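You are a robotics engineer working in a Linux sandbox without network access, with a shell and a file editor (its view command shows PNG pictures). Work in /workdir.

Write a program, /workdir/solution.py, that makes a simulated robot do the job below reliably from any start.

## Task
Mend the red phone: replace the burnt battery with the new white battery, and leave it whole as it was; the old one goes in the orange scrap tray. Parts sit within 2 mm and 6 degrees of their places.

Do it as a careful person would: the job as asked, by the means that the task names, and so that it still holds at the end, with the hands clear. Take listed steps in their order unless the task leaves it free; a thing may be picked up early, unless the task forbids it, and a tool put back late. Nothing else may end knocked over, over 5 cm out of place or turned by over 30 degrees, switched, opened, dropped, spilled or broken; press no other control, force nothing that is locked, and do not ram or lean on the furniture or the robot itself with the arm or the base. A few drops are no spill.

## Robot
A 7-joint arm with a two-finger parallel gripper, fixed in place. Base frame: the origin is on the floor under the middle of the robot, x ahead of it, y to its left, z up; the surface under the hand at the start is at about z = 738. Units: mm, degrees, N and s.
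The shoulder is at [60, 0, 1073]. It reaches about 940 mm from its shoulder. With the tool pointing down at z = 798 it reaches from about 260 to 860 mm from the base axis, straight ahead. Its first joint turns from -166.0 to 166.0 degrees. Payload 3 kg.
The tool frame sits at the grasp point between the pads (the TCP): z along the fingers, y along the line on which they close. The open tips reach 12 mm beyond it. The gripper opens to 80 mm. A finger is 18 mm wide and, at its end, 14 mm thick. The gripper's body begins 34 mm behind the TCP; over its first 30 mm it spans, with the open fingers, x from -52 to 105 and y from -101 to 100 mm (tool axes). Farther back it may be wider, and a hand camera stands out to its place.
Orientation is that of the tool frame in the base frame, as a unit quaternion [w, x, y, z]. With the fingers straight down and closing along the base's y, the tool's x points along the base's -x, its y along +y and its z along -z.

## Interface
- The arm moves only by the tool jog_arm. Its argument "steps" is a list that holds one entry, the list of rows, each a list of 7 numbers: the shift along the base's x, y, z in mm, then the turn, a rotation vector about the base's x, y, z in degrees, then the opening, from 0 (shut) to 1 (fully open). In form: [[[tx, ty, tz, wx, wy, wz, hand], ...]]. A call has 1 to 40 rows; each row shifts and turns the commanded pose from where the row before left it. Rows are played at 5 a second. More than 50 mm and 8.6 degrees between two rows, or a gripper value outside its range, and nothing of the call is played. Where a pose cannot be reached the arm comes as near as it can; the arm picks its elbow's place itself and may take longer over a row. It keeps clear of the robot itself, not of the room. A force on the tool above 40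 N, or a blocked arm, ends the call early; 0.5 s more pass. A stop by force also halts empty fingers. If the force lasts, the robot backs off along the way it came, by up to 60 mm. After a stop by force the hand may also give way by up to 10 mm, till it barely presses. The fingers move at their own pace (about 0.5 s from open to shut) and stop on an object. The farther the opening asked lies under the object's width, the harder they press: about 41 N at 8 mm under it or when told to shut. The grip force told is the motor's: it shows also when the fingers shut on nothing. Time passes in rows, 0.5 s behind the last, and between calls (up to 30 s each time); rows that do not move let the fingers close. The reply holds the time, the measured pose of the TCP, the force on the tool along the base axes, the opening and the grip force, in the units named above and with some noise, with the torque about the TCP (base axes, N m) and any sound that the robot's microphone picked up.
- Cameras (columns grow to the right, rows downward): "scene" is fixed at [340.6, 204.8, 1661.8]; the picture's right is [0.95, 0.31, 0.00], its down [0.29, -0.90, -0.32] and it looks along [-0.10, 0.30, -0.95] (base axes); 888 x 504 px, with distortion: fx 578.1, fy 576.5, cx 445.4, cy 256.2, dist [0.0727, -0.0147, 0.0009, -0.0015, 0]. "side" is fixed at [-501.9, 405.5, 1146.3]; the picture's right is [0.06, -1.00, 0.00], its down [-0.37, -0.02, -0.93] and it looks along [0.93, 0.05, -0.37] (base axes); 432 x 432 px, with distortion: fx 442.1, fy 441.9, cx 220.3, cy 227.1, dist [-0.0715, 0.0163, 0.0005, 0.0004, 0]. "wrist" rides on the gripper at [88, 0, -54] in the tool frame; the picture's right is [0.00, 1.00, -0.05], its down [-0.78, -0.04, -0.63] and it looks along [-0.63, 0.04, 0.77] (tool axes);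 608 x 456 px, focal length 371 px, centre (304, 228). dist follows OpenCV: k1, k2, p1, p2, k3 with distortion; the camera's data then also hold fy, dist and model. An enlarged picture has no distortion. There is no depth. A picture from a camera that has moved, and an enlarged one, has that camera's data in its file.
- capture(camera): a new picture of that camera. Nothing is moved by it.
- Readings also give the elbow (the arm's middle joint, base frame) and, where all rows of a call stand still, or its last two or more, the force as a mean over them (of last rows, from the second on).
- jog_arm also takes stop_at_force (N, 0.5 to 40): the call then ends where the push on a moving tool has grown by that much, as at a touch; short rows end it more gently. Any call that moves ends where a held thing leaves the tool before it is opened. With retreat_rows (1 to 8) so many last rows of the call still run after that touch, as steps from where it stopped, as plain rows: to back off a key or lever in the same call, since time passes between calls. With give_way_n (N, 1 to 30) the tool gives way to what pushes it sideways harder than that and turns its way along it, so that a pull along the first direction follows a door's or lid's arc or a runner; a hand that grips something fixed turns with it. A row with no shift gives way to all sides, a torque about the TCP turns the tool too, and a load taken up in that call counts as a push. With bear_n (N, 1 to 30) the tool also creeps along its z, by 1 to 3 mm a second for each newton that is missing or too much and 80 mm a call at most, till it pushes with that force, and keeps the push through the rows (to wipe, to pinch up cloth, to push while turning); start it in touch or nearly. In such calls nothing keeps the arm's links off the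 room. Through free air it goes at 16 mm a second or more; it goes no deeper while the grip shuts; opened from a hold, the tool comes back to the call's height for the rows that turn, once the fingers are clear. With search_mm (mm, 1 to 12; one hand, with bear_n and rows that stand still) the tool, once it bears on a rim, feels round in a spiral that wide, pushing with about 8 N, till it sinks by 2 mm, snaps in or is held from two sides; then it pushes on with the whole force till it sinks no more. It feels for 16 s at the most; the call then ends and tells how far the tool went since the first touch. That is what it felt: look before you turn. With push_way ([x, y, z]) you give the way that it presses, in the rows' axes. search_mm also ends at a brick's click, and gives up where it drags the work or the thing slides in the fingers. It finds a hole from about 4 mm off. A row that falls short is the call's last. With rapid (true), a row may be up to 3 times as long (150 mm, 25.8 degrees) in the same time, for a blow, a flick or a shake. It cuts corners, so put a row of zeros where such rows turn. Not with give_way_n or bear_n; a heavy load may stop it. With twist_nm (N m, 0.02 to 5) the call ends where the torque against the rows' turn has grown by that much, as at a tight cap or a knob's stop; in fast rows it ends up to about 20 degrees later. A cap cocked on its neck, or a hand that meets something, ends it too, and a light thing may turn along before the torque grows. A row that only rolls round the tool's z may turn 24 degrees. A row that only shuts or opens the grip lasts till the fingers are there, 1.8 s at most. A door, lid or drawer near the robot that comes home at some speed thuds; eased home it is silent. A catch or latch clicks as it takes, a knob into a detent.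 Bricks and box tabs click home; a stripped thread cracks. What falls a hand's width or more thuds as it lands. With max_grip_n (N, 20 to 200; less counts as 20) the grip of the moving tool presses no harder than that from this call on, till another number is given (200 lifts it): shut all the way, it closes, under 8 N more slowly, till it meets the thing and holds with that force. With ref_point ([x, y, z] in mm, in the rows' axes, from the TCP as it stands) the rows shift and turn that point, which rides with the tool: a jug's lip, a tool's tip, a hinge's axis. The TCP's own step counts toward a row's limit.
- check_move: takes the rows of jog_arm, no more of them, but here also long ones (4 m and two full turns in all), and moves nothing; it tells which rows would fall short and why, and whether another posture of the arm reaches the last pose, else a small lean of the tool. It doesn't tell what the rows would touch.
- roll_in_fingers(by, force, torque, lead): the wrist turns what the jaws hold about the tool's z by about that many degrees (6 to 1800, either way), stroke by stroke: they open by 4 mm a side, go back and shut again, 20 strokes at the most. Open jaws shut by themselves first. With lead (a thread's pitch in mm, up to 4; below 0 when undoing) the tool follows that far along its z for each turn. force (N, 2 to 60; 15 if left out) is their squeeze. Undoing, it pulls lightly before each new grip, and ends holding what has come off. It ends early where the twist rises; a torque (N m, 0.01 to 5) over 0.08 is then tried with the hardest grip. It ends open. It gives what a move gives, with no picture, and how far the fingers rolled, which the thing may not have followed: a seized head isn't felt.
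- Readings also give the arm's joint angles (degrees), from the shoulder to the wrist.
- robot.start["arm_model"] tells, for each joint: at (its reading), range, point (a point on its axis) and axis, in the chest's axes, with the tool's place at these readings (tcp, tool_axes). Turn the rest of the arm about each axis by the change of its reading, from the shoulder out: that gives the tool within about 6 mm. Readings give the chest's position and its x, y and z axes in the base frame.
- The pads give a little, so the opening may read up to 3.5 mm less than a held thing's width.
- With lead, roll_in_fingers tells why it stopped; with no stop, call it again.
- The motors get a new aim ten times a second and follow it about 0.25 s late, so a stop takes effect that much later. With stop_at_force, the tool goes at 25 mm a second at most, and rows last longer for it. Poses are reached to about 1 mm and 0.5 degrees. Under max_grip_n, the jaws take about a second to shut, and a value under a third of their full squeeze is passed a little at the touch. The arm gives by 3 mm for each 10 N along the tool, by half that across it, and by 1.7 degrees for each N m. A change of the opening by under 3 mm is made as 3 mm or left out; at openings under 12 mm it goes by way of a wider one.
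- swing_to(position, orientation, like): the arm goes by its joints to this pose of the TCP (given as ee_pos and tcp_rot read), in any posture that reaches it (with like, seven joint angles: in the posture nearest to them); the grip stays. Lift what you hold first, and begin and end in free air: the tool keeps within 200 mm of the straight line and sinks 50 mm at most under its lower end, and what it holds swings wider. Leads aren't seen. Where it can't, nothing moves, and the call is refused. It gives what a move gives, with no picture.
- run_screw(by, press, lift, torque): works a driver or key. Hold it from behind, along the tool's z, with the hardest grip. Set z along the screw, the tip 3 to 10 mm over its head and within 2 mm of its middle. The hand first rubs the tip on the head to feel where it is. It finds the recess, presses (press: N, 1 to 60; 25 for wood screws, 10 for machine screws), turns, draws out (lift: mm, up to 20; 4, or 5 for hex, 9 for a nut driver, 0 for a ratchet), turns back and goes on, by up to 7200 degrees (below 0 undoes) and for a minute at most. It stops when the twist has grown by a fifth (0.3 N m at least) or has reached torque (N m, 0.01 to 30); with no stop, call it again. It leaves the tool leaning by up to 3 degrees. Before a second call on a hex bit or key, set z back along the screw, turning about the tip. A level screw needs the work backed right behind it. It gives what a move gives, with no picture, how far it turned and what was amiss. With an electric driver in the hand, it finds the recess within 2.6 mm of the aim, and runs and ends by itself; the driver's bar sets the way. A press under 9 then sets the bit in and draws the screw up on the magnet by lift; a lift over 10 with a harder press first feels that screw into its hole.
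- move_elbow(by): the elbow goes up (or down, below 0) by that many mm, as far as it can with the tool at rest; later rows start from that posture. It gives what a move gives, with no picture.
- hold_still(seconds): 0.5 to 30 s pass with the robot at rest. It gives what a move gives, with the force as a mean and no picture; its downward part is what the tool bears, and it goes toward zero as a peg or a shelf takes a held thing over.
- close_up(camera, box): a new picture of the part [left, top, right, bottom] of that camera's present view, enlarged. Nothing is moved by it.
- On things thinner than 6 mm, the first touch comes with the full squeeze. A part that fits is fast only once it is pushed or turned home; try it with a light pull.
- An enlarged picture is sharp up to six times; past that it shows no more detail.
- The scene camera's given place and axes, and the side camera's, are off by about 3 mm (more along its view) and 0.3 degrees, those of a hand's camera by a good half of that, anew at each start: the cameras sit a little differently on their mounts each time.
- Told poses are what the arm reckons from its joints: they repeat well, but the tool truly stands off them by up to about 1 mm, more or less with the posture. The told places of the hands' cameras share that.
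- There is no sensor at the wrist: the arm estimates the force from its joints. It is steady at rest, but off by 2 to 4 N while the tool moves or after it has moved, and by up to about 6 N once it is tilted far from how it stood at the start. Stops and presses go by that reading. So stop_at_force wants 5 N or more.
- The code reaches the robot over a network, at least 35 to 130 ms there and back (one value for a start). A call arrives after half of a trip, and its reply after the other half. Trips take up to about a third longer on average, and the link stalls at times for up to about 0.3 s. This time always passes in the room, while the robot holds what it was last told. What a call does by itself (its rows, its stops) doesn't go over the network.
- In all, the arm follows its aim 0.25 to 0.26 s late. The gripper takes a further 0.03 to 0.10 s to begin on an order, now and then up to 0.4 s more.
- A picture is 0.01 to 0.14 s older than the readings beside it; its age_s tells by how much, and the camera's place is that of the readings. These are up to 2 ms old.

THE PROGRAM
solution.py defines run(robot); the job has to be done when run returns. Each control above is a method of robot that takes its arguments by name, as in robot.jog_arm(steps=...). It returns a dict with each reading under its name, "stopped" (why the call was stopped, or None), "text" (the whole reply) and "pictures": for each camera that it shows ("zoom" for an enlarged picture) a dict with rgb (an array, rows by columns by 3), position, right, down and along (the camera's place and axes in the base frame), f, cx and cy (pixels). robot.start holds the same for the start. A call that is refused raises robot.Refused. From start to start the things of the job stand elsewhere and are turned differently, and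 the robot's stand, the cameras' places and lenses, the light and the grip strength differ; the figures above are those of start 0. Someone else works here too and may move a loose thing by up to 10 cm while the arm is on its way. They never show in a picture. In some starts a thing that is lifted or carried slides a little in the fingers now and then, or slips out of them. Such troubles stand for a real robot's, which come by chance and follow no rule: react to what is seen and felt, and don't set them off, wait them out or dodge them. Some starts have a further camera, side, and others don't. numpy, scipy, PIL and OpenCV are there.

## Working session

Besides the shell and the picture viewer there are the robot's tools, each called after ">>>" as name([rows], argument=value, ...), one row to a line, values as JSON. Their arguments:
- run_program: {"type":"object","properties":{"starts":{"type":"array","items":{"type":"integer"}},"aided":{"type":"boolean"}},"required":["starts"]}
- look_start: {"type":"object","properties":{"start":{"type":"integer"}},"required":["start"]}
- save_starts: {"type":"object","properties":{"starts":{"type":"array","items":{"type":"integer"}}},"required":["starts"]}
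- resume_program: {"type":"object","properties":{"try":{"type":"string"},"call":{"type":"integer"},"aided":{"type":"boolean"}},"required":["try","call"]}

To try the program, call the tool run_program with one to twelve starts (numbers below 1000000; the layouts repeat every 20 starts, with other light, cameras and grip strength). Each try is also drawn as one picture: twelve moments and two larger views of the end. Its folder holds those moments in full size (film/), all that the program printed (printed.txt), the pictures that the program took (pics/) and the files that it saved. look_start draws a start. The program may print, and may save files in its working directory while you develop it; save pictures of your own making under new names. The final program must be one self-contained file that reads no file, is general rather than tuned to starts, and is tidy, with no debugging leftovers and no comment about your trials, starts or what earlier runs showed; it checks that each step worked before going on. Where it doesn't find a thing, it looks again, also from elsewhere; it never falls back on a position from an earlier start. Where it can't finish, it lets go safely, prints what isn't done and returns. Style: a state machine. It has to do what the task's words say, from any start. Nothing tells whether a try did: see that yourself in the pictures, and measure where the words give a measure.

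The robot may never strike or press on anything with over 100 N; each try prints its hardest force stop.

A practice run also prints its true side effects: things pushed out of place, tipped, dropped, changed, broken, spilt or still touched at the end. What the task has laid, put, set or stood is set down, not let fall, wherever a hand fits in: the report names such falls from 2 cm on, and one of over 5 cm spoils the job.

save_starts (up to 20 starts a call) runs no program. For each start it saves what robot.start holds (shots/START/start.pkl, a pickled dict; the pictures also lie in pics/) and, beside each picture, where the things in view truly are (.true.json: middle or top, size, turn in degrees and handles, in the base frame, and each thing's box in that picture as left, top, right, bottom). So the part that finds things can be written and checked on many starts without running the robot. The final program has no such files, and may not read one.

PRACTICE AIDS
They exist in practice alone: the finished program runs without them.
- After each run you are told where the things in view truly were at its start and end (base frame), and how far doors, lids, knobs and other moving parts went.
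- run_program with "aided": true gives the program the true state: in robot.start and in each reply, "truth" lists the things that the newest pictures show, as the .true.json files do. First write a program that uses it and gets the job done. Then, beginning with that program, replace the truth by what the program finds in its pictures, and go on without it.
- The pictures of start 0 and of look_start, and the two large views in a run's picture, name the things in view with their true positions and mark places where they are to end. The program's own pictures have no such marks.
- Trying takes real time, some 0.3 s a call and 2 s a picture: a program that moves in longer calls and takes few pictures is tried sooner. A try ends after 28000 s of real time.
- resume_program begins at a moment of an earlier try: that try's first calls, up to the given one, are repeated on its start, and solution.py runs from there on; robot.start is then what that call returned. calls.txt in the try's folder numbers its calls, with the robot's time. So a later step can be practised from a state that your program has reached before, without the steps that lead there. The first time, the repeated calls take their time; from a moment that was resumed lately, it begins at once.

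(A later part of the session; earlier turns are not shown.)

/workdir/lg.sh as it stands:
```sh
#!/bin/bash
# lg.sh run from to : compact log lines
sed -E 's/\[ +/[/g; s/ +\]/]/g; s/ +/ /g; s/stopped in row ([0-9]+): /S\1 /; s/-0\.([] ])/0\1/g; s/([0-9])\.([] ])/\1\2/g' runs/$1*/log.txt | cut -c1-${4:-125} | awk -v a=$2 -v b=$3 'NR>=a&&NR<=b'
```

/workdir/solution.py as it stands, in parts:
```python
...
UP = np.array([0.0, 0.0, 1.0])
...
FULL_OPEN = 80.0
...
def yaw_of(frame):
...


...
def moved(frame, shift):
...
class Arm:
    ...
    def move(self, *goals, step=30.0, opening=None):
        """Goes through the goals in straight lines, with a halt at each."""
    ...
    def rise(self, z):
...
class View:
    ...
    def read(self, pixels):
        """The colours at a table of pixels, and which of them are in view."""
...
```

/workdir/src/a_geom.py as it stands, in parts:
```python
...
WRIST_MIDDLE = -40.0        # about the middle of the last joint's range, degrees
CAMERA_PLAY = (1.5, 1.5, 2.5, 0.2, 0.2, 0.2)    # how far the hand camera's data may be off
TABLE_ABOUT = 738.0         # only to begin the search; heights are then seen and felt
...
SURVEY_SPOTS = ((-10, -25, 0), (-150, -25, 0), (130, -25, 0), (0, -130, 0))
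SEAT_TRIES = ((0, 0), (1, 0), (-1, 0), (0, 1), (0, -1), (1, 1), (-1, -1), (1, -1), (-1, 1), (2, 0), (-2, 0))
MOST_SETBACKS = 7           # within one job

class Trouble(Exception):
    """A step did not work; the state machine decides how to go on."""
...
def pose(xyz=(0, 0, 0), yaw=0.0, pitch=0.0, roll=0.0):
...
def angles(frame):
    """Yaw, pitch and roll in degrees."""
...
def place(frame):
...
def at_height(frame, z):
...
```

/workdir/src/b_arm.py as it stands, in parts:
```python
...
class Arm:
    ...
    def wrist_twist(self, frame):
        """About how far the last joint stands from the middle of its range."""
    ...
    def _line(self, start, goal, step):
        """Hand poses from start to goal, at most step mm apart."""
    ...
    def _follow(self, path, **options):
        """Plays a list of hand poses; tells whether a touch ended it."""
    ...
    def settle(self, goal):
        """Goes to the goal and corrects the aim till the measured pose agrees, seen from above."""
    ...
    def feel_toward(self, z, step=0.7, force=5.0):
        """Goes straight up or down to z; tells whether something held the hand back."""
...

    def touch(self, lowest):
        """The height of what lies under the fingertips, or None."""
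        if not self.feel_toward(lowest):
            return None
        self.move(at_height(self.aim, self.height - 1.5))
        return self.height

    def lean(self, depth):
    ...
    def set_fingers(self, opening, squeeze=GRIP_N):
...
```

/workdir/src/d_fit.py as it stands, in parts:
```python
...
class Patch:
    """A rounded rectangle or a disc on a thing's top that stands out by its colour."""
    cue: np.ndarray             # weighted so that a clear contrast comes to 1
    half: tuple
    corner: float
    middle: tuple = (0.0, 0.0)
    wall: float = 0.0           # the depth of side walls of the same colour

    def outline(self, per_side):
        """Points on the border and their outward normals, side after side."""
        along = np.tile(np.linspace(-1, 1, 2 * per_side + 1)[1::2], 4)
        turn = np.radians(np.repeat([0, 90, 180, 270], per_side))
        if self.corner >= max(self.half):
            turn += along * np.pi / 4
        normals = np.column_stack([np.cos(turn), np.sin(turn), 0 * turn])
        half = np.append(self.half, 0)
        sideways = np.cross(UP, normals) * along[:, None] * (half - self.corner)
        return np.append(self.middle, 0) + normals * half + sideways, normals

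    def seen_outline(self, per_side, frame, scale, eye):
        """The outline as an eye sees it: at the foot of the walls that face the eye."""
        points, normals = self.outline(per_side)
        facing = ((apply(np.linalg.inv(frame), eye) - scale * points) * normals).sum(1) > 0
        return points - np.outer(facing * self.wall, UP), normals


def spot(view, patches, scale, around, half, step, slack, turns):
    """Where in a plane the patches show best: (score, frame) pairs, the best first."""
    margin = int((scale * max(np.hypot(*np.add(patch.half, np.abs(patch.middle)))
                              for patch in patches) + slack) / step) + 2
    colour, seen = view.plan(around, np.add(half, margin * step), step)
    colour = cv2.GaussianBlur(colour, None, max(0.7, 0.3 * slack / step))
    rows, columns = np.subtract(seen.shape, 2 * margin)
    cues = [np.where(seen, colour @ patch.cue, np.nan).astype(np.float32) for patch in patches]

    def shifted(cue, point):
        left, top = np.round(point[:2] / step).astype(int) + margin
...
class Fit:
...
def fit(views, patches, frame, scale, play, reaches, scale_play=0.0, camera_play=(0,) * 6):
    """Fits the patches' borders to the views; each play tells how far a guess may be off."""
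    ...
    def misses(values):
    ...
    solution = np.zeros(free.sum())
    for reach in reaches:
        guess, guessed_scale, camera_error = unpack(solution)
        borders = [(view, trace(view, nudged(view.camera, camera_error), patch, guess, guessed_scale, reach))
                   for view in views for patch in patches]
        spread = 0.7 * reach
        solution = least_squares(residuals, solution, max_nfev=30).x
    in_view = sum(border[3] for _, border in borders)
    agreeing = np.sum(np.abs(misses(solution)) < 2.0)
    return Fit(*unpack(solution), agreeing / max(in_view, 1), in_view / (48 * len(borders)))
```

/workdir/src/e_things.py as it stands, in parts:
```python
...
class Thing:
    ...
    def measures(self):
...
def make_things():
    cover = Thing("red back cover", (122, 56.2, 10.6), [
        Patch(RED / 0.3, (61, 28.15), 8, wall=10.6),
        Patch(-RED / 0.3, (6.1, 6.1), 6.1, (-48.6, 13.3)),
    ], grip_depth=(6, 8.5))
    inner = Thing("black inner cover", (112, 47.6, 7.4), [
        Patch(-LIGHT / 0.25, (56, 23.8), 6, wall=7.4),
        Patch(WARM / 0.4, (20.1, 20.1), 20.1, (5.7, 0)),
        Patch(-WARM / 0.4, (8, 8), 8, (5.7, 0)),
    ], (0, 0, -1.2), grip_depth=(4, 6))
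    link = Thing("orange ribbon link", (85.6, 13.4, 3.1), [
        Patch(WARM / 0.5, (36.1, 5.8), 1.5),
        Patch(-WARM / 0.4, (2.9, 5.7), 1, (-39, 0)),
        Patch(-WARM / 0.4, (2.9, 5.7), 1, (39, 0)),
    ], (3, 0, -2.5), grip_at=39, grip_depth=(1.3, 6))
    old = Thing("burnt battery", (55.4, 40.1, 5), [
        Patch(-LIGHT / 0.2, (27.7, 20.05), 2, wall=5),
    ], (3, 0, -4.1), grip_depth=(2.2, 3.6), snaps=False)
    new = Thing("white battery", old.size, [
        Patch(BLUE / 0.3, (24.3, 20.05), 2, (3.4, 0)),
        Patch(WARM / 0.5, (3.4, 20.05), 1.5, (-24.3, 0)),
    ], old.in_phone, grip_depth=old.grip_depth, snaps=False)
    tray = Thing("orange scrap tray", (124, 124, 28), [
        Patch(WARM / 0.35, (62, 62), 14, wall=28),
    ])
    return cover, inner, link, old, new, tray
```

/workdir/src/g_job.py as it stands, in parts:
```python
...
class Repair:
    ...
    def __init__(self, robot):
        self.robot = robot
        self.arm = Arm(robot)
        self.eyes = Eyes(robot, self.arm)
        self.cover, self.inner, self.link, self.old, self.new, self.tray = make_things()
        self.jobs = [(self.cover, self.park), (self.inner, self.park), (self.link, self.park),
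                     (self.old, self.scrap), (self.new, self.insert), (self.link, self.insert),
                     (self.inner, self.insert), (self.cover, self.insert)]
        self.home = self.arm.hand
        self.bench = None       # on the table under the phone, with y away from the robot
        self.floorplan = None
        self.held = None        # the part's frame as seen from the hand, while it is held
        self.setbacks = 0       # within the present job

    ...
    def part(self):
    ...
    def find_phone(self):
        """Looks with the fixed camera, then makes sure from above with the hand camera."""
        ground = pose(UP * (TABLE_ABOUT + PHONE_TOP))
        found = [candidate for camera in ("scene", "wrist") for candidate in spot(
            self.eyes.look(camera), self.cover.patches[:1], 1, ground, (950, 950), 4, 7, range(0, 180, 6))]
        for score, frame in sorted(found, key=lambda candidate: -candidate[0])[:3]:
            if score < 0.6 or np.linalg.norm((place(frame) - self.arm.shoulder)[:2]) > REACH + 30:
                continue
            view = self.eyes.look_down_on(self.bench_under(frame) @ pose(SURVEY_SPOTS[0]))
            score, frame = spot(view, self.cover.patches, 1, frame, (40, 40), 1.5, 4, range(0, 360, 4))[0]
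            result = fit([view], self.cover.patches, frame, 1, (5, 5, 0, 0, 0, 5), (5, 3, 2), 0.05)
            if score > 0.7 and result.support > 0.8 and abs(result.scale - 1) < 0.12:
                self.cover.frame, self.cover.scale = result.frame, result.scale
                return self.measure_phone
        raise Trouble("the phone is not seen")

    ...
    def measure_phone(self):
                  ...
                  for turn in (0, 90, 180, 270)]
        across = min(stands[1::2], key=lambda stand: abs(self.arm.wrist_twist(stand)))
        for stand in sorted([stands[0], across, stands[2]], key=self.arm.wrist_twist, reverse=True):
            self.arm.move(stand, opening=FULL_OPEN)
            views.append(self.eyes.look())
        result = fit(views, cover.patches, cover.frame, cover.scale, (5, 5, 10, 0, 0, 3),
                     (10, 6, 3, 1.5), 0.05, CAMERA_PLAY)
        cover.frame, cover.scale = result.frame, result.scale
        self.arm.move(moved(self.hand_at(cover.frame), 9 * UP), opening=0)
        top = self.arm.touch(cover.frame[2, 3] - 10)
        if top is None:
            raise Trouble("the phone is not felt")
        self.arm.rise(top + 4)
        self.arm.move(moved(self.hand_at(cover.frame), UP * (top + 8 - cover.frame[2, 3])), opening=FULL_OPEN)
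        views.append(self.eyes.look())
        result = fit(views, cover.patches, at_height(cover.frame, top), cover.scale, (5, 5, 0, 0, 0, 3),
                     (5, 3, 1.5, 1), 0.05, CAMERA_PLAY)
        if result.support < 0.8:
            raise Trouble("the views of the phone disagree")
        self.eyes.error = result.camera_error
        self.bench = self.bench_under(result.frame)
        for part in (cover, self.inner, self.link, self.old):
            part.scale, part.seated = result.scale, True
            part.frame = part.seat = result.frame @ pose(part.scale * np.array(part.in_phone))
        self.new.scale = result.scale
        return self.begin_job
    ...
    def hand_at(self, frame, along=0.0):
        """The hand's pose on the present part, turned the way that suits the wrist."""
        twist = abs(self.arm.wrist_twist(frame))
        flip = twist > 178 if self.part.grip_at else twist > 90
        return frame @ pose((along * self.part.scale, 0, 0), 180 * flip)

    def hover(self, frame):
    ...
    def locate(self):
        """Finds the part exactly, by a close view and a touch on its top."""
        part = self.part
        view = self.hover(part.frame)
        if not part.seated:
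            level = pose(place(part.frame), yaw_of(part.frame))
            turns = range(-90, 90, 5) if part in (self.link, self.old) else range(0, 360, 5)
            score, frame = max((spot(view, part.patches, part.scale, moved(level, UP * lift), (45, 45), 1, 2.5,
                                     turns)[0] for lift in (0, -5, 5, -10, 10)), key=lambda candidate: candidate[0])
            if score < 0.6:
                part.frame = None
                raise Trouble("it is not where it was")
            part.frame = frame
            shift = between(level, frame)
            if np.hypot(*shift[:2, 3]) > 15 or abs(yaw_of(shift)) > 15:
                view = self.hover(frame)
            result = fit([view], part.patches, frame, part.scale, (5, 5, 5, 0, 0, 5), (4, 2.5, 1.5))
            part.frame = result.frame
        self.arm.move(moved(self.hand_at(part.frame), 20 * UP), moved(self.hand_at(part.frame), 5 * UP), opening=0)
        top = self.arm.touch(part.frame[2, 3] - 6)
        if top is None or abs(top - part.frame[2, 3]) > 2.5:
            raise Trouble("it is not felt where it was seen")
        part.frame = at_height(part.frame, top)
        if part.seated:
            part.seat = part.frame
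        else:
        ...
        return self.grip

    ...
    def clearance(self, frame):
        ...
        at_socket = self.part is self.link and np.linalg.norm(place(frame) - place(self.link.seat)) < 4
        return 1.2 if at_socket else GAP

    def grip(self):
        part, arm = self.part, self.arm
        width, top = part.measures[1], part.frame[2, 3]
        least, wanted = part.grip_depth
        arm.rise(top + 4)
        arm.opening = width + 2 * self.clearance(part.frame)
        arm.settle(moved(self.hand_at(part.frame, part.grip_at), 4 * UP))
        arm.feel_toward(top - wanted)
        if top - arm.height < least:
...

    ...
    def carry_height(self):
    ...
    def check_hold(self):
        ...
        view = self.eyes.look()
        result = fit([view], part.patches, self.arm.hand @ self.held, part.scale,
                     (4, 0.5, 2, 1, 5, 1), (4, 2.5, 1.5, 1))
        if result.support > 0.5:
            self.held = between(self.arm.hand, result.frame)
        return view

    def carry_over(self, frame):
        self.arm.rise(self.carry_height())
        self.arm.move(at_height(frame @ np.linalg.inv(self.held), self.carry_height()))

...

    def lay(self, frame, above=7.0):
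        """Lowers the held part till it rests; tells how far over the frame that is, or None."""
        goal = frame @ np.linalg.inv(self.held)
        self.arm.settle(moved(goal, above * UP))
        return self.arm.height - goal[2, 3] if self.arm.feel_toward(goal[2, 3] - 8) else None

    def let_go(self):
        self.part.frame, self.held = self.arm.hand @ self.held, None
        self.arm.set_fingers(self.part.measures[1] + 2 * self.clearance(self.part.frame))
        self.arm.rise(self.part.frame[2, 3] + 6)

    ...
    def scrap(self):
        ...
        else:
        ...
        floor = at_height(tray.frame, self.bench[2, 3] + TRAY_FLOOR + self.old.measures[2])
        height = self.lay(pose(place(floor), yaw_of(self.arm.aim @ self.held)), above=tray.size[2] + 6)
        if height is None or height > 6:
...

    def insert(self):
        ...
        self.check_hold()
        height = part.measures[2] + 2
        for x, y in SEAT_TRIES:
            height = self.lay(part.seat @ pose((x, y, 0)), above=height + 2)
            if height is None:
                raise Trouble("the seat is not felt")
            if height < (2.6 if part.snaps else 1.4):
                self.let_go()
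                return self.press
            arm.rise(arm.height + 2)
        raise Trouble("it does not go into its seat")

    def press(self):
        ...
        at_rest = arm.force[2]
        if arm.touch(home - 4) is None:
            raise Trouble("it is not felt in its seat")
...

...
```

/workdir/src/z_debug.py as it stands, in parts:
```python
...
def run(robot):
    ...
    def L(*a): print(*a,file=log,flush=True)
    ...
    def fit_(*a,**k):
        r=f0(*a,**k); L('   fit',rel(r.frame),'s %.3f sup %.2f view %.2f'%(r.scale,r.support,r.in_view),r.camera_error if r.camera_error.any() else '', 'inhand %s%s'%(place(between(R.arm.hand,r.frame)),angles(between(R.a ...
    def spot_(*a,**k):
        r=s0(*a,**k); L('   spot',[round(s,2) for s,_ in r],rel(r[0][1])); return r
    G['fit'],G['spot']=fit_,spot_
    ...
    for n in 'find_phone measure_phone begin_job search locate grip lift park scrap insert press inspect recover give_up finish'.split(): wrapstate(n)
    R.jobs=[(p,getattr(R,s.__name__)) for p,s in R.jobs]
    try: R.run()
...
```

View /tmp/m.png

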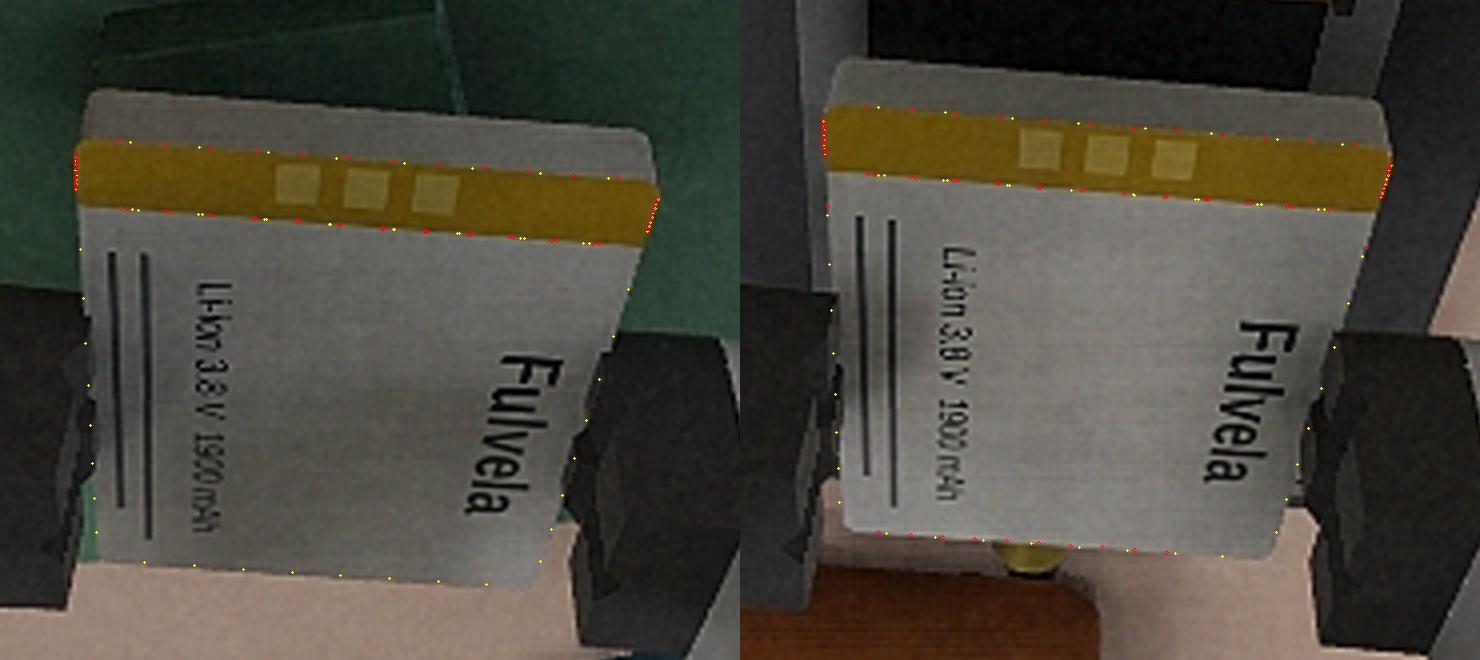

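```bash
cd /workdir && cat > ed.py <<'E'
def ed(f,*pairs):
    p='/workdir/src/'+f; s=open(p).read()
    for a,b in zip(pairs[::2],pairs[1::2]):
        assert s.count(a)==1,(f,s.count(a),a)
        s=s.replace(a,b)
    open(p,'w').write(s)
E
cat > e1.py <<'E'
from ed import ed
ed('d_fit.py',"""of the same colour

""","""of the same colour
    bold: bool = True           # whether it helps in a rough search

""",
"""    margin = int((scale""","""    patches = [patch for patch in patches if patch.bold]
    margin = int((scale""",
"np.sum(np.abs(misses(solution)) < 2.0)","np.exp(-(misses(solution) / 1.5) ** 2).sum()")
ed('e_things.py',"(-39, 0)),","(-39, 0), bold=False),","(39, 0)),","(39, 0), bold=False),",
"(0, 0, -1.2)","(0, 0, -1.4)","(3, 0, -2.5)","(3, 0, -3.2)","(3, 0, -4.1), grip_depth=(2.2, 3.6)","(3, 0, -4.7), grip_depth=(2.5, 4.2)")
ed('a_geom.py',"(1.5, 1.5, 2.5, 0.2","(1.5, 1.5, 3.5, 0.2",
"((0, 0), (1, 0), (-1, 0), (0, 1), (0, -1), (1, 1), (-1, -1), (1, -1), (-1, 1), (2, 0), (-2, 0))","((0, 0), (1.2, 0), (-1.2, 0), (0, 1.2), (0, -1.2), (1, 1), (-1, -1), (1, -1), (-1, 1))")
ed('g_job.py',"return 1.2 if","return 0.6 if",
"""        result = fit([view], part.patches, self.arm.hand @ self.held, part.scale,
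                     (4, 0.5, 2, 1, 5, 1), (4, 2.5, 1.5, 1))
        if result.support > 0.5:
""","""        fits = [fit([view], part.patches, self.arm.hand @ pose((x, 0, z), pitch=pitch) @ self.held,
                    part.scale, (2, 0.4, 2, 0.5, 1.5, 0.5), (2.5, 1.5, 1, 0.7)) for x, z, pitch in SLIDES]
        result = max(fits, key=lambda each: each.support + 0.03 * (each is fits[0]))
        if result.support > 0.5 and part is not self.old:
""",
"""        height = part.measures[2] + 2
        for x, y in SEAT_TRIES:
            height = self.lay(part.seat @ pose((x, y, 0)), above=height + 2)
            if height is None:
                raise Trouble("the seat is not felt")
            if height < (2.6 if part.snaps else 1.4):
                self.let_go()
                return self.press
            arm.rise(arm.height + 2)
        raise Trouble("it does not go into its seat")
""","""        heights, height = {}, part.measures[2] + 2
        for shift in SEAT_TRIES + (None,):
            x, y = shift or min(heights, key=heights.get)
            arm.rise(arm.height + 2)
            height = heights[shift] = self.lay(part.seat @ pose((x, y, 0)), above=height + 2)
            if height is None:
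                raise Trouble("the seat is not felt")
            if height < (2.6 if part.snaps else 1.4):
                break
        self.let_go()
        return self.press
""",
"""        self.arm.rise(self.carry_height())
        self.arm.move(at_height(frame""","""        self.arm.rise(self.carry_height() - 1)
        self.arm.move(at_height(frame""",
"result.support > 0.8 and","result.support > 0.7 and","if result.support < 0.8:","if result.support < 0.7:")
ed('a_geom.py',"MOST_SETBACKS =","SLIDES = ((0, 0, 0), (0, -2.5, 0), (0, -5, 0), (4, 0, 0), (-4, 0, 0), (0, 0, 5), (0, 0, -5), (0, 0, -10))\nMOST_SETBACKS =")
ed('z_debug.py',"r=f0(*a,**k); L(","r=f0(*a,**k)\n        if R.held is not None and a[1] is R.part.patches: return r\n        L(",
"    R.jobs=[","""    ch=R.check_hold
    def ch_():
        b=R.held; v=ch(); L('   held',place(R.held),angles(R.held),'SLID' if np.linalg.norm(place(b)-place(R.held))>1.2 else ''); return v
    R.check_hold=ch_
    R.jobs=[""")
E
python3 e1.py && cat src/*.py > solution.py && python3 -c "import solution"
```

```text
(no output)
```

>>> run_program(starts=[40,41], aided=true)

```text
start 40: the program ran to its end; ended at 418 s after 239 calls; force stops 0; side effects: none; picture: runs/021_start40/film.png
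truly, at the start (base frame, mm): white battery middle [88.0, 589.0, 751.0], turned 123.0 degrees; red back cover middle [272.0, 558.0, 766.0], turned -39.0 degrees; scrap top [388.0, 396.0, 742.0], turned -40.0 degrees; orange scrap tray middle [388.0, 396.0, 752.0], turned -40.0 degrees
truly, at the end (base frame, mm): white battery middle [275.0, 556.0, 765.0], turned -39.0 degrees; red back cover middle [272.0, 558.0, 766.0], turned -39.0 degrees; burnt battery middle [387.0, 396.0, 744.0], turned 5.0 degrees; scrap top [388.0, 396.0, 742.0], turned -40.0 degrees; green parts mat middle [131.0, 640.0, 743.0], turned -40.0 degrees; orange scrap tray middle [388.0, 396.0, 752.0], turned -40.0 degrees; leaflet middle [472.0, 769.0, 867.0], turned -29.0 degrees; camera module middle [-22.0, 770.0, 752.0], turned -21.0 degrees; gold aerial block middle [28.0, 832.0, 751.0], turned -21.0 degrees; red buzzer motor middle [-62.0, 711.0, 752.0], turned -21.0 degrees; blue parts mat middle [-47.0, 821.0, 743.0], turned -21.0 degrees; narrow blue board middle [38.0, 909.0, 750.0], turned -21.0 degrees; square shield can middle [-30.0, 855.0, 750.0], turned -21.0 degrees
The battery is replaced and the phone is whole.

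start 41: the program ran to its end; ended at 471 s after 280 calls; force stops 1, the hardest at 42 N; side effects: none; picture: runs/021_start41/film.png
truly, at the start (base frame, mm): white battery middle [55.0, 666.0, 752.0], turned -36.0 degrees; red back cover middle [245.0, 630.0, 767.0], turned -38.0 degrees; scrap top [389.0, 516.0, 742.0], turned -39.0 degrees; orange scrap tray middle [389.0, 516.0, 754.0], turned -39.0 degrees
truly, at the end (base frame, mm): white battery middle [247.0, 629.0, 766.0], turned -38.0 degrees; red back cover middle [245.0, 630.0, 767.0], turned -38.0 degrees; scrap top [389.0, 516.0, 743.0], turned -39.0 degrees; orange scrap tray middle [389.0, 516.0, 754.0], turned -39.0 degrees; green parts mat middle [76.0, 726.0, 744.0], turned -26.0 degrees; leaflet middle [463.0, 856.0, 863.0], turned -42.0 degrees; gold aerial block middle [-26.0, 867.0, 750.0], turned -39.0 degrees; narrow blue board middle [6.0, 936.0, 750.0], turned -39.0 degrees; camera module middle [-91.0, 824.0, 752.0], turned -39.0 degrees; red buzzer motor middle [-147.0, 781.0, 751.0], turned -39.0 degrees; square shield can middle [-74.0, 906.0, 750.0], turned -39.0 degrees
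orange ribbon link, locate: it is not felt where it was seen
orange ribbon link, grip: stopped in row 2: the force on the tool passed its limit at 42 N (the readings are from after the stop); the commanded pose is now the measured one
The battery is replaced and the phone is whole.
```

```bash
cd /workdir; ./lg.sh 021_start41 1 1000 110 | grep -B13 "^TROUBLE" | grep -v spot; ./lg.sh 021_start41 1 1000 110 | grep -A14 "^scrap"; echo; ./lg.sh 021_start40 1 1000 100 | awk '/^insert/{p=1} /^begin_job/{p=0} p' | cut -d' ' -f2-
```

```text
begin_job orange ribbon link
locate orange ribbon link
 148 265.9 [-147.3 -11.3 12.1][120.2 0 0] F [1.3 -0.3 -2] w 79.4 0.0 
 149 PIC 28 wrist T[-148.6 -11.6 -27.3][120.3 0 0] tilt 0
 fit [-147.5 -11 -27.3][120.3 0 0] s 1.024 sup 0.92 view 1.00 
 150 267.9 [-147.4 -10.3 -22.3][120.3 0.2 0] F [1.6 -1.1 -2.1] w 0.0 24.6 
 151 269.8 [-147.7 -11 -23.8][120.3 0.2 0] F [1.1 -1.2 0.2] w 0.0 24.0 S6 the force on the tool changed by as 
 152 270.9 [-147.8 -10.9 -23.9][120.3 0.1 0.1] F [0.6 -2.6 2.9] w 0.0 23.8 
TROUBLE it is not felt where it was seen
--
 fit [-147.3 -10.9 -27.4][120.3 0 0] s 1.024 sup 0.91 view 1.00 
 157 277.6 [-147.1 -10.6 -22.5][120.3 0.2 0] F [1 0 0] w 0.0 21.9 
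 158 280.6 [-147 -10.6 -27.3][120.3 0.2 0] F [0 -1.1 0.4] w 0.0 22.1 S12 the force on the tool changed by as m
 159 281.9 [-147.2 -10.3 -27.5][120.3 0 0] F [-0.4 -2.2 5] w 0.0 22.3 
 fit [-147.3 -10.9 -27.5][120.3 0 0] s 1.024 sup 0.91 view 1.00 
grip orange ribbon link
 160 283.1 [-147.3 -11 -24.4][120.3 0.2 0] F [1 -0.8 -0.4] w 0.0 22.3 
 161 284.1 [-153.4 -0.2 -23.7][120.3 0.4 0.2] F [-0.1 -1.6 -0.8] w 22.0 0.0 S2 the force on the tool passed it
TROUBLE S2 the force on the tool passed its limit at 42 N (the readings are from after the stop); the commande
scrap burnt battery
 109 191.4 [199.3 15.1 12.9][-135.9 0 0.1] F [2.4 -0.5 -1.2] w 39.5 32.0 
 110 PIC 22 wrist T[197.7 14.6 16.7][44.3 0 0] tilt 0
 held [0.4 -0.1 4.1] [179.9 0 0.1] 
 spot [0.81, 0.57, 0.56, 0.55] [184.5 -1.8 -5.4][-0.6 0 0]
 fit [181.6 -4.1 -5.4][-0.3 0 0] s 1.075 sup 0.84 view 0.75 inhand [26 1.5 -18.3][135.6 0.1 0.1]
 111 193.0 [182 -3.8 6][-136 -0.1 0.1] F [0.1 -1.8 -2.7] w 39.5 31.9 
 112 201.6 [182 -3.6 -23][-136 -0.1 0.1] F [-0.1 -0.9 0.1] w 39.5 31.4 
 113 204.9 [181.9 -3.5 -29.2][-136 -0.1 0.1] F [1.7 -0.6 0.9] w 39.5 31.8 S13 the force on the tool changed by
 114 206.1 [181.9 -3.6 -29.2][-136 -0.1 0.1] F [1.9 -0.4 0.4] w 49.6 0.1 
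 115 207.3 [181.7 -3.7 -18.9][-136 -0.1 0.1] F [1.7 -1.3 -2.6] w 49.6 0.1 
begin_job white battery
search white battery
 116 209.1 [182 -3.9 22.3][-136 -0.1 0.1] F [-0.5 0 -0.8] w 49.6 0.1 
 117 214.1 [-10.5 -58.4 283.7][93.3 25.3 1.5] F [2 -0.9 -1.5] w 49.6 0.0 

white battery
126 231.1 [2.5 0.1 12.7][0.1 -0.2 0.2] F [-2 0.1 -0.8] w 38.1 28.4 
127 PIC 26 wrist T[3 0 17.4][0.6 0 0] tilt 0
held [0.4 -0.1 4.6] [0.1 0 0.1] 
128 232.7 [2.4 0 14.6][0.1 -0.2 0.2] F [-1.7 0.3 -1.2] w 38.1 28.2 
129 233.8 [2.1 0.1 -0.2][-0.1 0.1 -0.1] F [-1.5 -1.7 -0.5] w 38.1 28.3 
130 238.2 [2.3 0 -8.8][-0.2 0.1 -0.1] F [-2.5 -2.1 -0.6] w 38.1 28.2 S18 the force on the tool chan
131 239.4 [2.4 -0.1 -8.8][-0.2 0.1 -0.1] F [-1.9 -1 -2.7] w 48.0 0.0 
132 240.6 [2.3 0 2.1][-0.2 0.1 -0.1] F [-1.7 -0.5 -1.7] w 48.0 0.1 
white battery
133 246.2 [2.3 -0.2 1.1][-179.9 0.3 -0.2] F [0.6 -1.2 -0.2] w 0.0 21.1 
134 249.4 [2.6 0 -4.2][-180 0.3 -0.1] F [0.2 -1.4 1.6] w 0.0 21.2 S13 the force on the tool changed
135 250.5 [2.6 0 -4.3][-180 0.2 -0.1] F [0.2 -2.5 5] w 0.0 21.4 
136 251.7 [2.6 0 -4.3][-180 0.2 -0.1] F [0.1 -3.5 7.4] w 0.0 20.8 
137 252.9 [2.6 0 -4.3][-180 0.2 -0.1] F [-0.5 -4.6 9.6] w 0.0 21.1 
138 254.3 [2.6 0 -4.3][-180 0.2 -0.2] F [-0.4 -0.2 4.5] w 0.0 20.9 
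139 255.5 [3.1 -0.5 1.1][-180 0.3 -0.2] F [0.1 -1.3 -0.2] w 0.0 20.7 
white battery
140 256.7 [3.3 -0.5 11.7][-180 0.3 -0.1] F [-0.8 -0.7 -0.5] w 0.0 20.8 
141 257.8 [3.1 -0.5 35.2][-179.9 0 0.1] F [-1 -0.6 -0.5] w 80.1 0.1 
142 PIC 27 wrist T[3 0 -4.6][-0.4 0 0] tilt 0
fit [3 -0.2 -4.5][0.2 0 0] s 0.982 sup 0.92 view 1.00 
orange ribbon link
155 283.6 [41.3 0.1 11.4][0.1 0 0] F [0.1 -0.2 0.8] w 11.9 27.1 
156 PIC 30 wrist T[3 0 14.4][0.6 0 0] tilt 0
held [-38.4 -0.5 3.3] [0.1 -0.1 0.1] 
157 285.4 [41.1 -0.3 13][0.1 0 0] F [0 -0.7 0.6] w 11.9 27.8 
158 286.6 [40.8 -0.1 0.1][0.1 0 0] F [-0.7 0 1.4] w 11.9 26.9 
159 287.8 [41.5 0.8 0.2][0.1 0 0] F [-0.5 -0.3 1.2] w 11.9 27.0 
160 290.9 [40.8 0.3 -4.8][-0.1 0.1 0] F [-1.4 0.1 1.8] w 11.9 26.9 S13 the force on the tool change
161 292.4 [40.9 0.4 -4.9][-0.1 0.1 0] F [-0.5 -0.1 0.5] w 13.9 0.1 
162 293.6 [40.8 0.3 3.7][-0.1 0.1 0] F [0.2 -0.3 0.2] w 13.9 0.1 
orange ribbon link
163 295.0 [2.4 -0.2 4.5][-0.2 0.1 0] F [0 -1.8 0] w 0.0 7.8 
164 298.2 [2.6 0.2 -1.8][-0.2 0.1 0] F [-0.8 -1.1 1] w 0.0 8.2 S13 the force on the tool changed by
165 299.4 [2.6 0.4 -1.9][-0.2 0.1 0] F [-0.8 -2 4.9] w 0.0 8.1 
166 300.6 [2.5 0.3 -2][-0.2 0.1 0.1] F [-0.2 -2.1 6.7] w 0.0 7.9 
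167 301.8 [2.6 0.2 -2.1][-0.2 0.2 0.2] F [-0.5 -0.8 8] w 0.0 8.1 
168 302.9 [2.5 0.4 -2.2][-0.3 0.1 0.2] F [-0.5 -3.4 10.5] w 0.0 7.6 
169 304.1 [2.5 0.3 -2.3][-0.3 0.2 0.2] F [-1.6 -2.4 12.2] w 0.0 8.3 
170 305.3 [3.1 0.1 -3.1][-0.4 0.2 0.2] F [-1.3 -3.5 12.8] w 0.0 8.4 snap 
171 306.9 [3 0 -3][-0.3 0 0.1] F [0.2 -1.1 4.8] w 0.0 7.4 
172 308.1 [2.9 -1.2 2.4][-0.2 0.1 -0.1] F [-0.2 -0.9 -0.6] w 0.0 8.0 
orange ribbon link
173 309.2 [3.1 -1.5 11.7][-0.2 0.1 0] F [-0.6 -0.7 -0.3] w 0.0 8.2 
174 310.4 [2.6 0 36.4][-0.2 0.1 -0.1] F [-0.7 -0.8 -0.5] w 80.1 0.0 
175 PIC 31 wrist T[3 0 -3.6][0.6 0 0] tilt 0
fit [2.7 -0.1 -3.2][0.3 0 0] s 0.982 sup 0.91 view 1.00 
black inner cover
188 337.4 [-0.3 -0.8 12.7][-180 0.1 0.2] F [-1.3 -0.8 -1.1] w 45.8 28.3 
189 PIC 34 wrist T[-0.6 -0.3 18.4][-0.4 0 0] tilt 0
held [-0.4 -0.3 6.5] [-179.9 0.2 0.2] 
190 339.4 [-0.5 -1 14.8][-180 0.1 0.2] F [-1.3 -0.7 -1.4] w 45.8 28.0 
191 340.6 [-0.4 -0.6 2.8][-180 0 0.3] F [-0.4 -1.3 -2] w 45.8 28.1 
192 344.7 [-0.2 -0.3 -6.7][-180 0.1 0.2] F [-0.3 -1.9 -1.8] w 45.8 28.1 S18 the force on the tool c
193 345.9 [-0.3 -0.3 -6.8][-180 0.1 0.2] F [-0.3 -1.5 -2.7] w 54.8 0.1 
194 347.2 [-0.4 0 5.6][-180 0.1 0.2] F [-0.4 -0.6 -2.2] w 54.8 0.1 
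black inner cover
195 348.4 [-0.4 0 5.6][-180 0.1 0.2] F [-0.5 -0.4 -1.9] w 18.3 0.0 
196 351.6 [-0.3 0.2 -0.4][-180 0.1 0.2] F [0.3 -0.2 -0.9] w 0.0 0.1 S13 the force on the tool chang
197 352.7 [-0.3 0.3 -0.6][-180 0 0.1] F [0.1 -1.7 3.1] w 0.0 0.0 
198 353.9 [-0.1 0.2 -0.7][-180 0 0.1] F [-1 -0.1 4.7] w 0.0 0.1 
199 355.1 [-0.2 0.3 -0.8][-180 0 0.1] F [-0.5 -3.4 7.6] w 0.0 0.2 
200 356.3 [-0.2 0.3 -0.8][-180 0 -0.3] F [0.5 -0.1 8.7] w 0.0 0.0 
201 357.4 [-0.5 0 -1.5][-180 0 -0.1] F [-1.2 -1.2 9.8] w 0.0 0.1 snap 
202 358.8 [-0.5 0 -1.4][-180 0 -0.1] F [-0.4 1.2 3.3] w 0.0 0.2 
203 360.0 [-0.2 -0.5 3.7][-180 0 0] F [0.4 0.3 -0.9] w 0.0 0.0 
black inner cover
204 361.2 [0.2 -0.6 11.8][-180 0 0] F [0.3 0.5 -0.9] w 0.0 0.0 
205 362.4 [-0.1 -0.3 38.2][-180 0 -0.3] F [-0.3 -0.6 -0.6] w 80.1 0.0 
206 PIC 35 wrist T[-0.6 -0.3 -1.6][-0.4 0 0] tilt 0
fit [-0.1 0.1 -1.8][0 0 0] s 0.982 sup 0.93 view 1.00 
red back cover
219 387.6 [0.2 -0.1 13.6][-180 0.1 0] F [-0.9 0 -1.9] w 54.3 27.6 
220 PIC 38 wrist T[-0.6 -0.3 21.4][-0.4 0 0] tilt 0
held [0.4 -0.2 8.2] [180 0.2 -0.1] 
221 389.5 [0 -0.2 15.1][-180 0.1 0] F [-0.7 0.5 -1.8] w 54.3 27.3 
222 390.7 [0 -0.3 6.2][-180 0.1 0] F [-0.2 0.4 -1.3] w 54.3 28.4 
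223 395.9 [0.3 0.2 -6.9][-180 0.1 0] F [-0.4 -0.6 -0.3] w 54.3 27.4 S23 the force on the tool chang
224 397.2 [0.3 0.2 -7][-180 0.1 0] F [-0.5 -0.4 -1] w 63.4 0.1 
225 398.6 [-0.4 0 6.8][-180 0.1 0] F [-0.3 0 -2.1] w 63.4 0.1 
red back cover
226 399.8 [-0.4 0 6.7][-180 0.1 0] F [-0.4 0.2 -1.8] w 23.3 0.1 
227 403.0 [-0.3 0.3 1.1][-180 0.1 0] F [-0.4 0 -0.5] w 0.0 2.2 S13 the force on the tool changed by
228 404.1 [-0.3 0.4 1][-180 0.1 -0.1] F [-1.1 -0.7 3.2] w 0.0 3.2 
229 405.3 [-0.5 0.5 0.9][-180 0.1 -0.1] F [-1.3 -1.7 5.6] w 0.0 3.3 
230 406.5 [-0.4 0.2 0.9][-180 0 -0.3] F [-0.6 0.6 6.9] w 0.0 3.1 
231 407.7 [-0.7 0.4 0.8][-180 0.2 -0.2] F [-0.1 -1.4 9.4] w 0.0 2.7 
232 408.9 [-0.6 0.3 0.7][-180 0 -0.3] F [-0.7 -0.6 11.3] w 0.0 2.5 
233 410.1 [-0.2 -0.2 -0.3][-180 0.2 -0.2] F [-1.5 -1.7 11.8] w 0.0 2.9 snap 
234 411.6 [-0.3 -0.1 -0.2][-180 0.1 0] F [-1.4 -0.8 3.6] w 0.0 2.2 
235 412.8 [-0.6 -1.1 5.3][-180 0.1 0] F [-1 1.2 -1.6] w 0.0 2.7 
red back cover
236 414.0 [-0.3 -0.9 12][-180 0.1 0] F [-0.3 0.2 -1.5] w 0.0 2.9 
237 415.2 [-0.2 0.1 39.9][-180 0 -0.1] F [-0.3 -1.2 -0.9] w 80.1 0.0 
238 PIC 39 wrist T[-0.6 -0.3 -0.6][-0.4 0 0] tilt 0
fit [0.1 -0.1 0][0 0 0] s 0.982 sup 0.94 view 1.00 
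```

```bash
cd /workdir
cat > e1.py <<'E'
from ed import ed
ed('b_arm.py','''    def touch(self, lowest):
        """The height of what lies under the fingertips, or None."""
        if not self.feel_toward(lowest):
            return None
        self.move(at_height(self.aim, self.height - 1.5))
        return self.height
''','''    def touch(self, expected, beyond=7.0):
        """Goes down till the hand rests lightly; tells how far over the expected height, or None."""
        for _ in range(4):
            near = at_height(self.aim, min(expected + 4, self.aim[2, 3]))
            path = self._line(self.aim, near, 3.5) + self._line(near, at_height(near, expected - beyond), 0.7)
            if not self._follow(path, stop_at_force=5.0):
                return None
            first = self.height
            self.move(at_height(self.aim, first - 1.6))
            if first - self.height < 0.8:
                break
        return self.height - expected
''')
ed('g_job.py',
'''        self.arm.move(moved(self.hand_at(cover.frame), 9 * UP), opening=0)
        top = self.arm.touch(cover.frame[2, 3] - 10)
        if top is None:
            raise Trouble("the phone is not felt")
        self.arm.rise(top + 4)
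        self.arm.move(moved(self.hand_at(cover.frame), UP * (top + 8 - cover.frame[2, 3])), opening=FULL_OPEN)
''','''        self.arm.move(pose(place(cover.frame) + 25 * UP, yaw_of(self.arm.aim)), opening=0)
        if self.arm.touch(cover.frame[2, 3] + 4, beyond=15) is None:
            raise Trouble("the phone is not felt")
        top = self.arm.height
        self.arm.rise(top + 8)
        self.arm.set_fingers(FULL_OPEN)
''',
'''        """The hand's pose on the present part, turned the way that suits the wrist."""
        twist = abs(self.arm.wrist_twist(frame))
        flip = twist > 178 if self.part.grip_at else twist > 90
        return frame @ pose((along * self.part.scale, 0, 0), 180 * flip)
''','''        """The hand's pose on the present part, if that lay at this frame."""
        return frame @ pose((along * self.part.scale, 0, 0), self.hand_turn)

    def choose_hand_turn(self):
        """Which way round suits the wrist; a part taken by its end should point at the camera."""
        part = self.part
        self.hand_turn = min((0, 180), key=lambda turn: (160 if turn and part.grip_at else 0) + max(
            abs(self.arm.wrist_twist(frame @ pose(yaw=turn))) for frame in (part.frame, part.seat)))
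''',
'''        self.setbacks = 0       #''','''        self.hand_turn = 0      # of the hand on the present part, 0 or 180 degrees
        self.setbacks = 0       #''',
'''        view = self.hover(part.frame)
        if not part.seated:''','''        self.choose_hand_turn()
        view = self.hover(part.frame)
        if not part.seated:''',
'''                view = self.hover(frame)
''','''                self.choose_hand_turn()
                view = self.hover(frame)
''',
'''        self.arm.move(moved(self.hand_at(part.frame), 20 * UP), moved(self.hand_at(part.frame), 5 * UP), opening=0)
        top = self.arm.touch(part.frame[2, 3] - 6)
        if top is None or abs(top - part.frame[2, 3]) > 2.5:
            raise Trouble("it is not felt where it was seen")
        part.frame = at_height(part.frame, top)
''','''        on_top = self.hand_at(part.frame, part.grip_at)
        self.arm.move(at_height(on_top, self.arm.aim[2, 3]), opening=0)
        higher = self.arm.touch(on_top[2, 3])
        if higher is None or abs(higher) > 2.5:
            raise Trouble("it is not felt where it was seen")
        part.frame = moved(part.frame, higher * UP)
''',
'''        width, top = part.measures[1], part.frame[2, 3]
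''','''        on_top = self.hand_at(part.frame, part.grip_at)
        width, top = part.measures[1], on_top[2, 3]
''',
"arm.settle(moved(self.hand_at(part.frame, part.grip_at), 4 * UP))","arm.settle(moved(on_top, 4 * UP))",
'''    def lay(self, frame, above=7.0):
        """Lowers the held part till it rests; tells how far over the frame that is, or None."""
        goal = frame @ np.linalg.inv(self.held)
        self.arm.settle(moved(goal, above * UP))
        return self.arm.height - goal[2, 3] if self.arm.feel_toward(goal[2, 3] - 8) else None
''','''    def lay(self, frame):
        """Lowers the held part till it rests; tells how far over the frame that is, or None."""
        goal = frame @ np.linalg.inv(self.held)
        self.arm.settle(at_height(goal, self.arm.aim[2, 3]))
        return self.arm.touch(goal[2, 3])
''',
'''        self.part.frame, self.held = self.arm.hand @ self.held, None
''','''        self.arm.rise(self.arm.height - 0.5)
        self.part.frame, self.held = self.arm.hand @ self.held, None
''',
", above=tray.size[2] + 6)",")",
'''        heights, height = {}, part.measures[2] + 2
''','''        heights = {}
''',
'''            arm.rise(arm.height + 2)
            height = heights[shift] = self.lay(part.seat @ pose((x, y, 0)), above=height + 2)
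''','''            if heights:
                arm.rise(arm.height + 2)
            height = heights[shift] = self.lay(part.seat @ pose((x, y, 0)))
''',
"if arm.touch(home - 4) is None:","if arm.touch(home, beyond=4) is None:")
E
python3 e1.py && cat src/*.py > solution.py && python3 -c "import solution"
```

```text
(no output)
```

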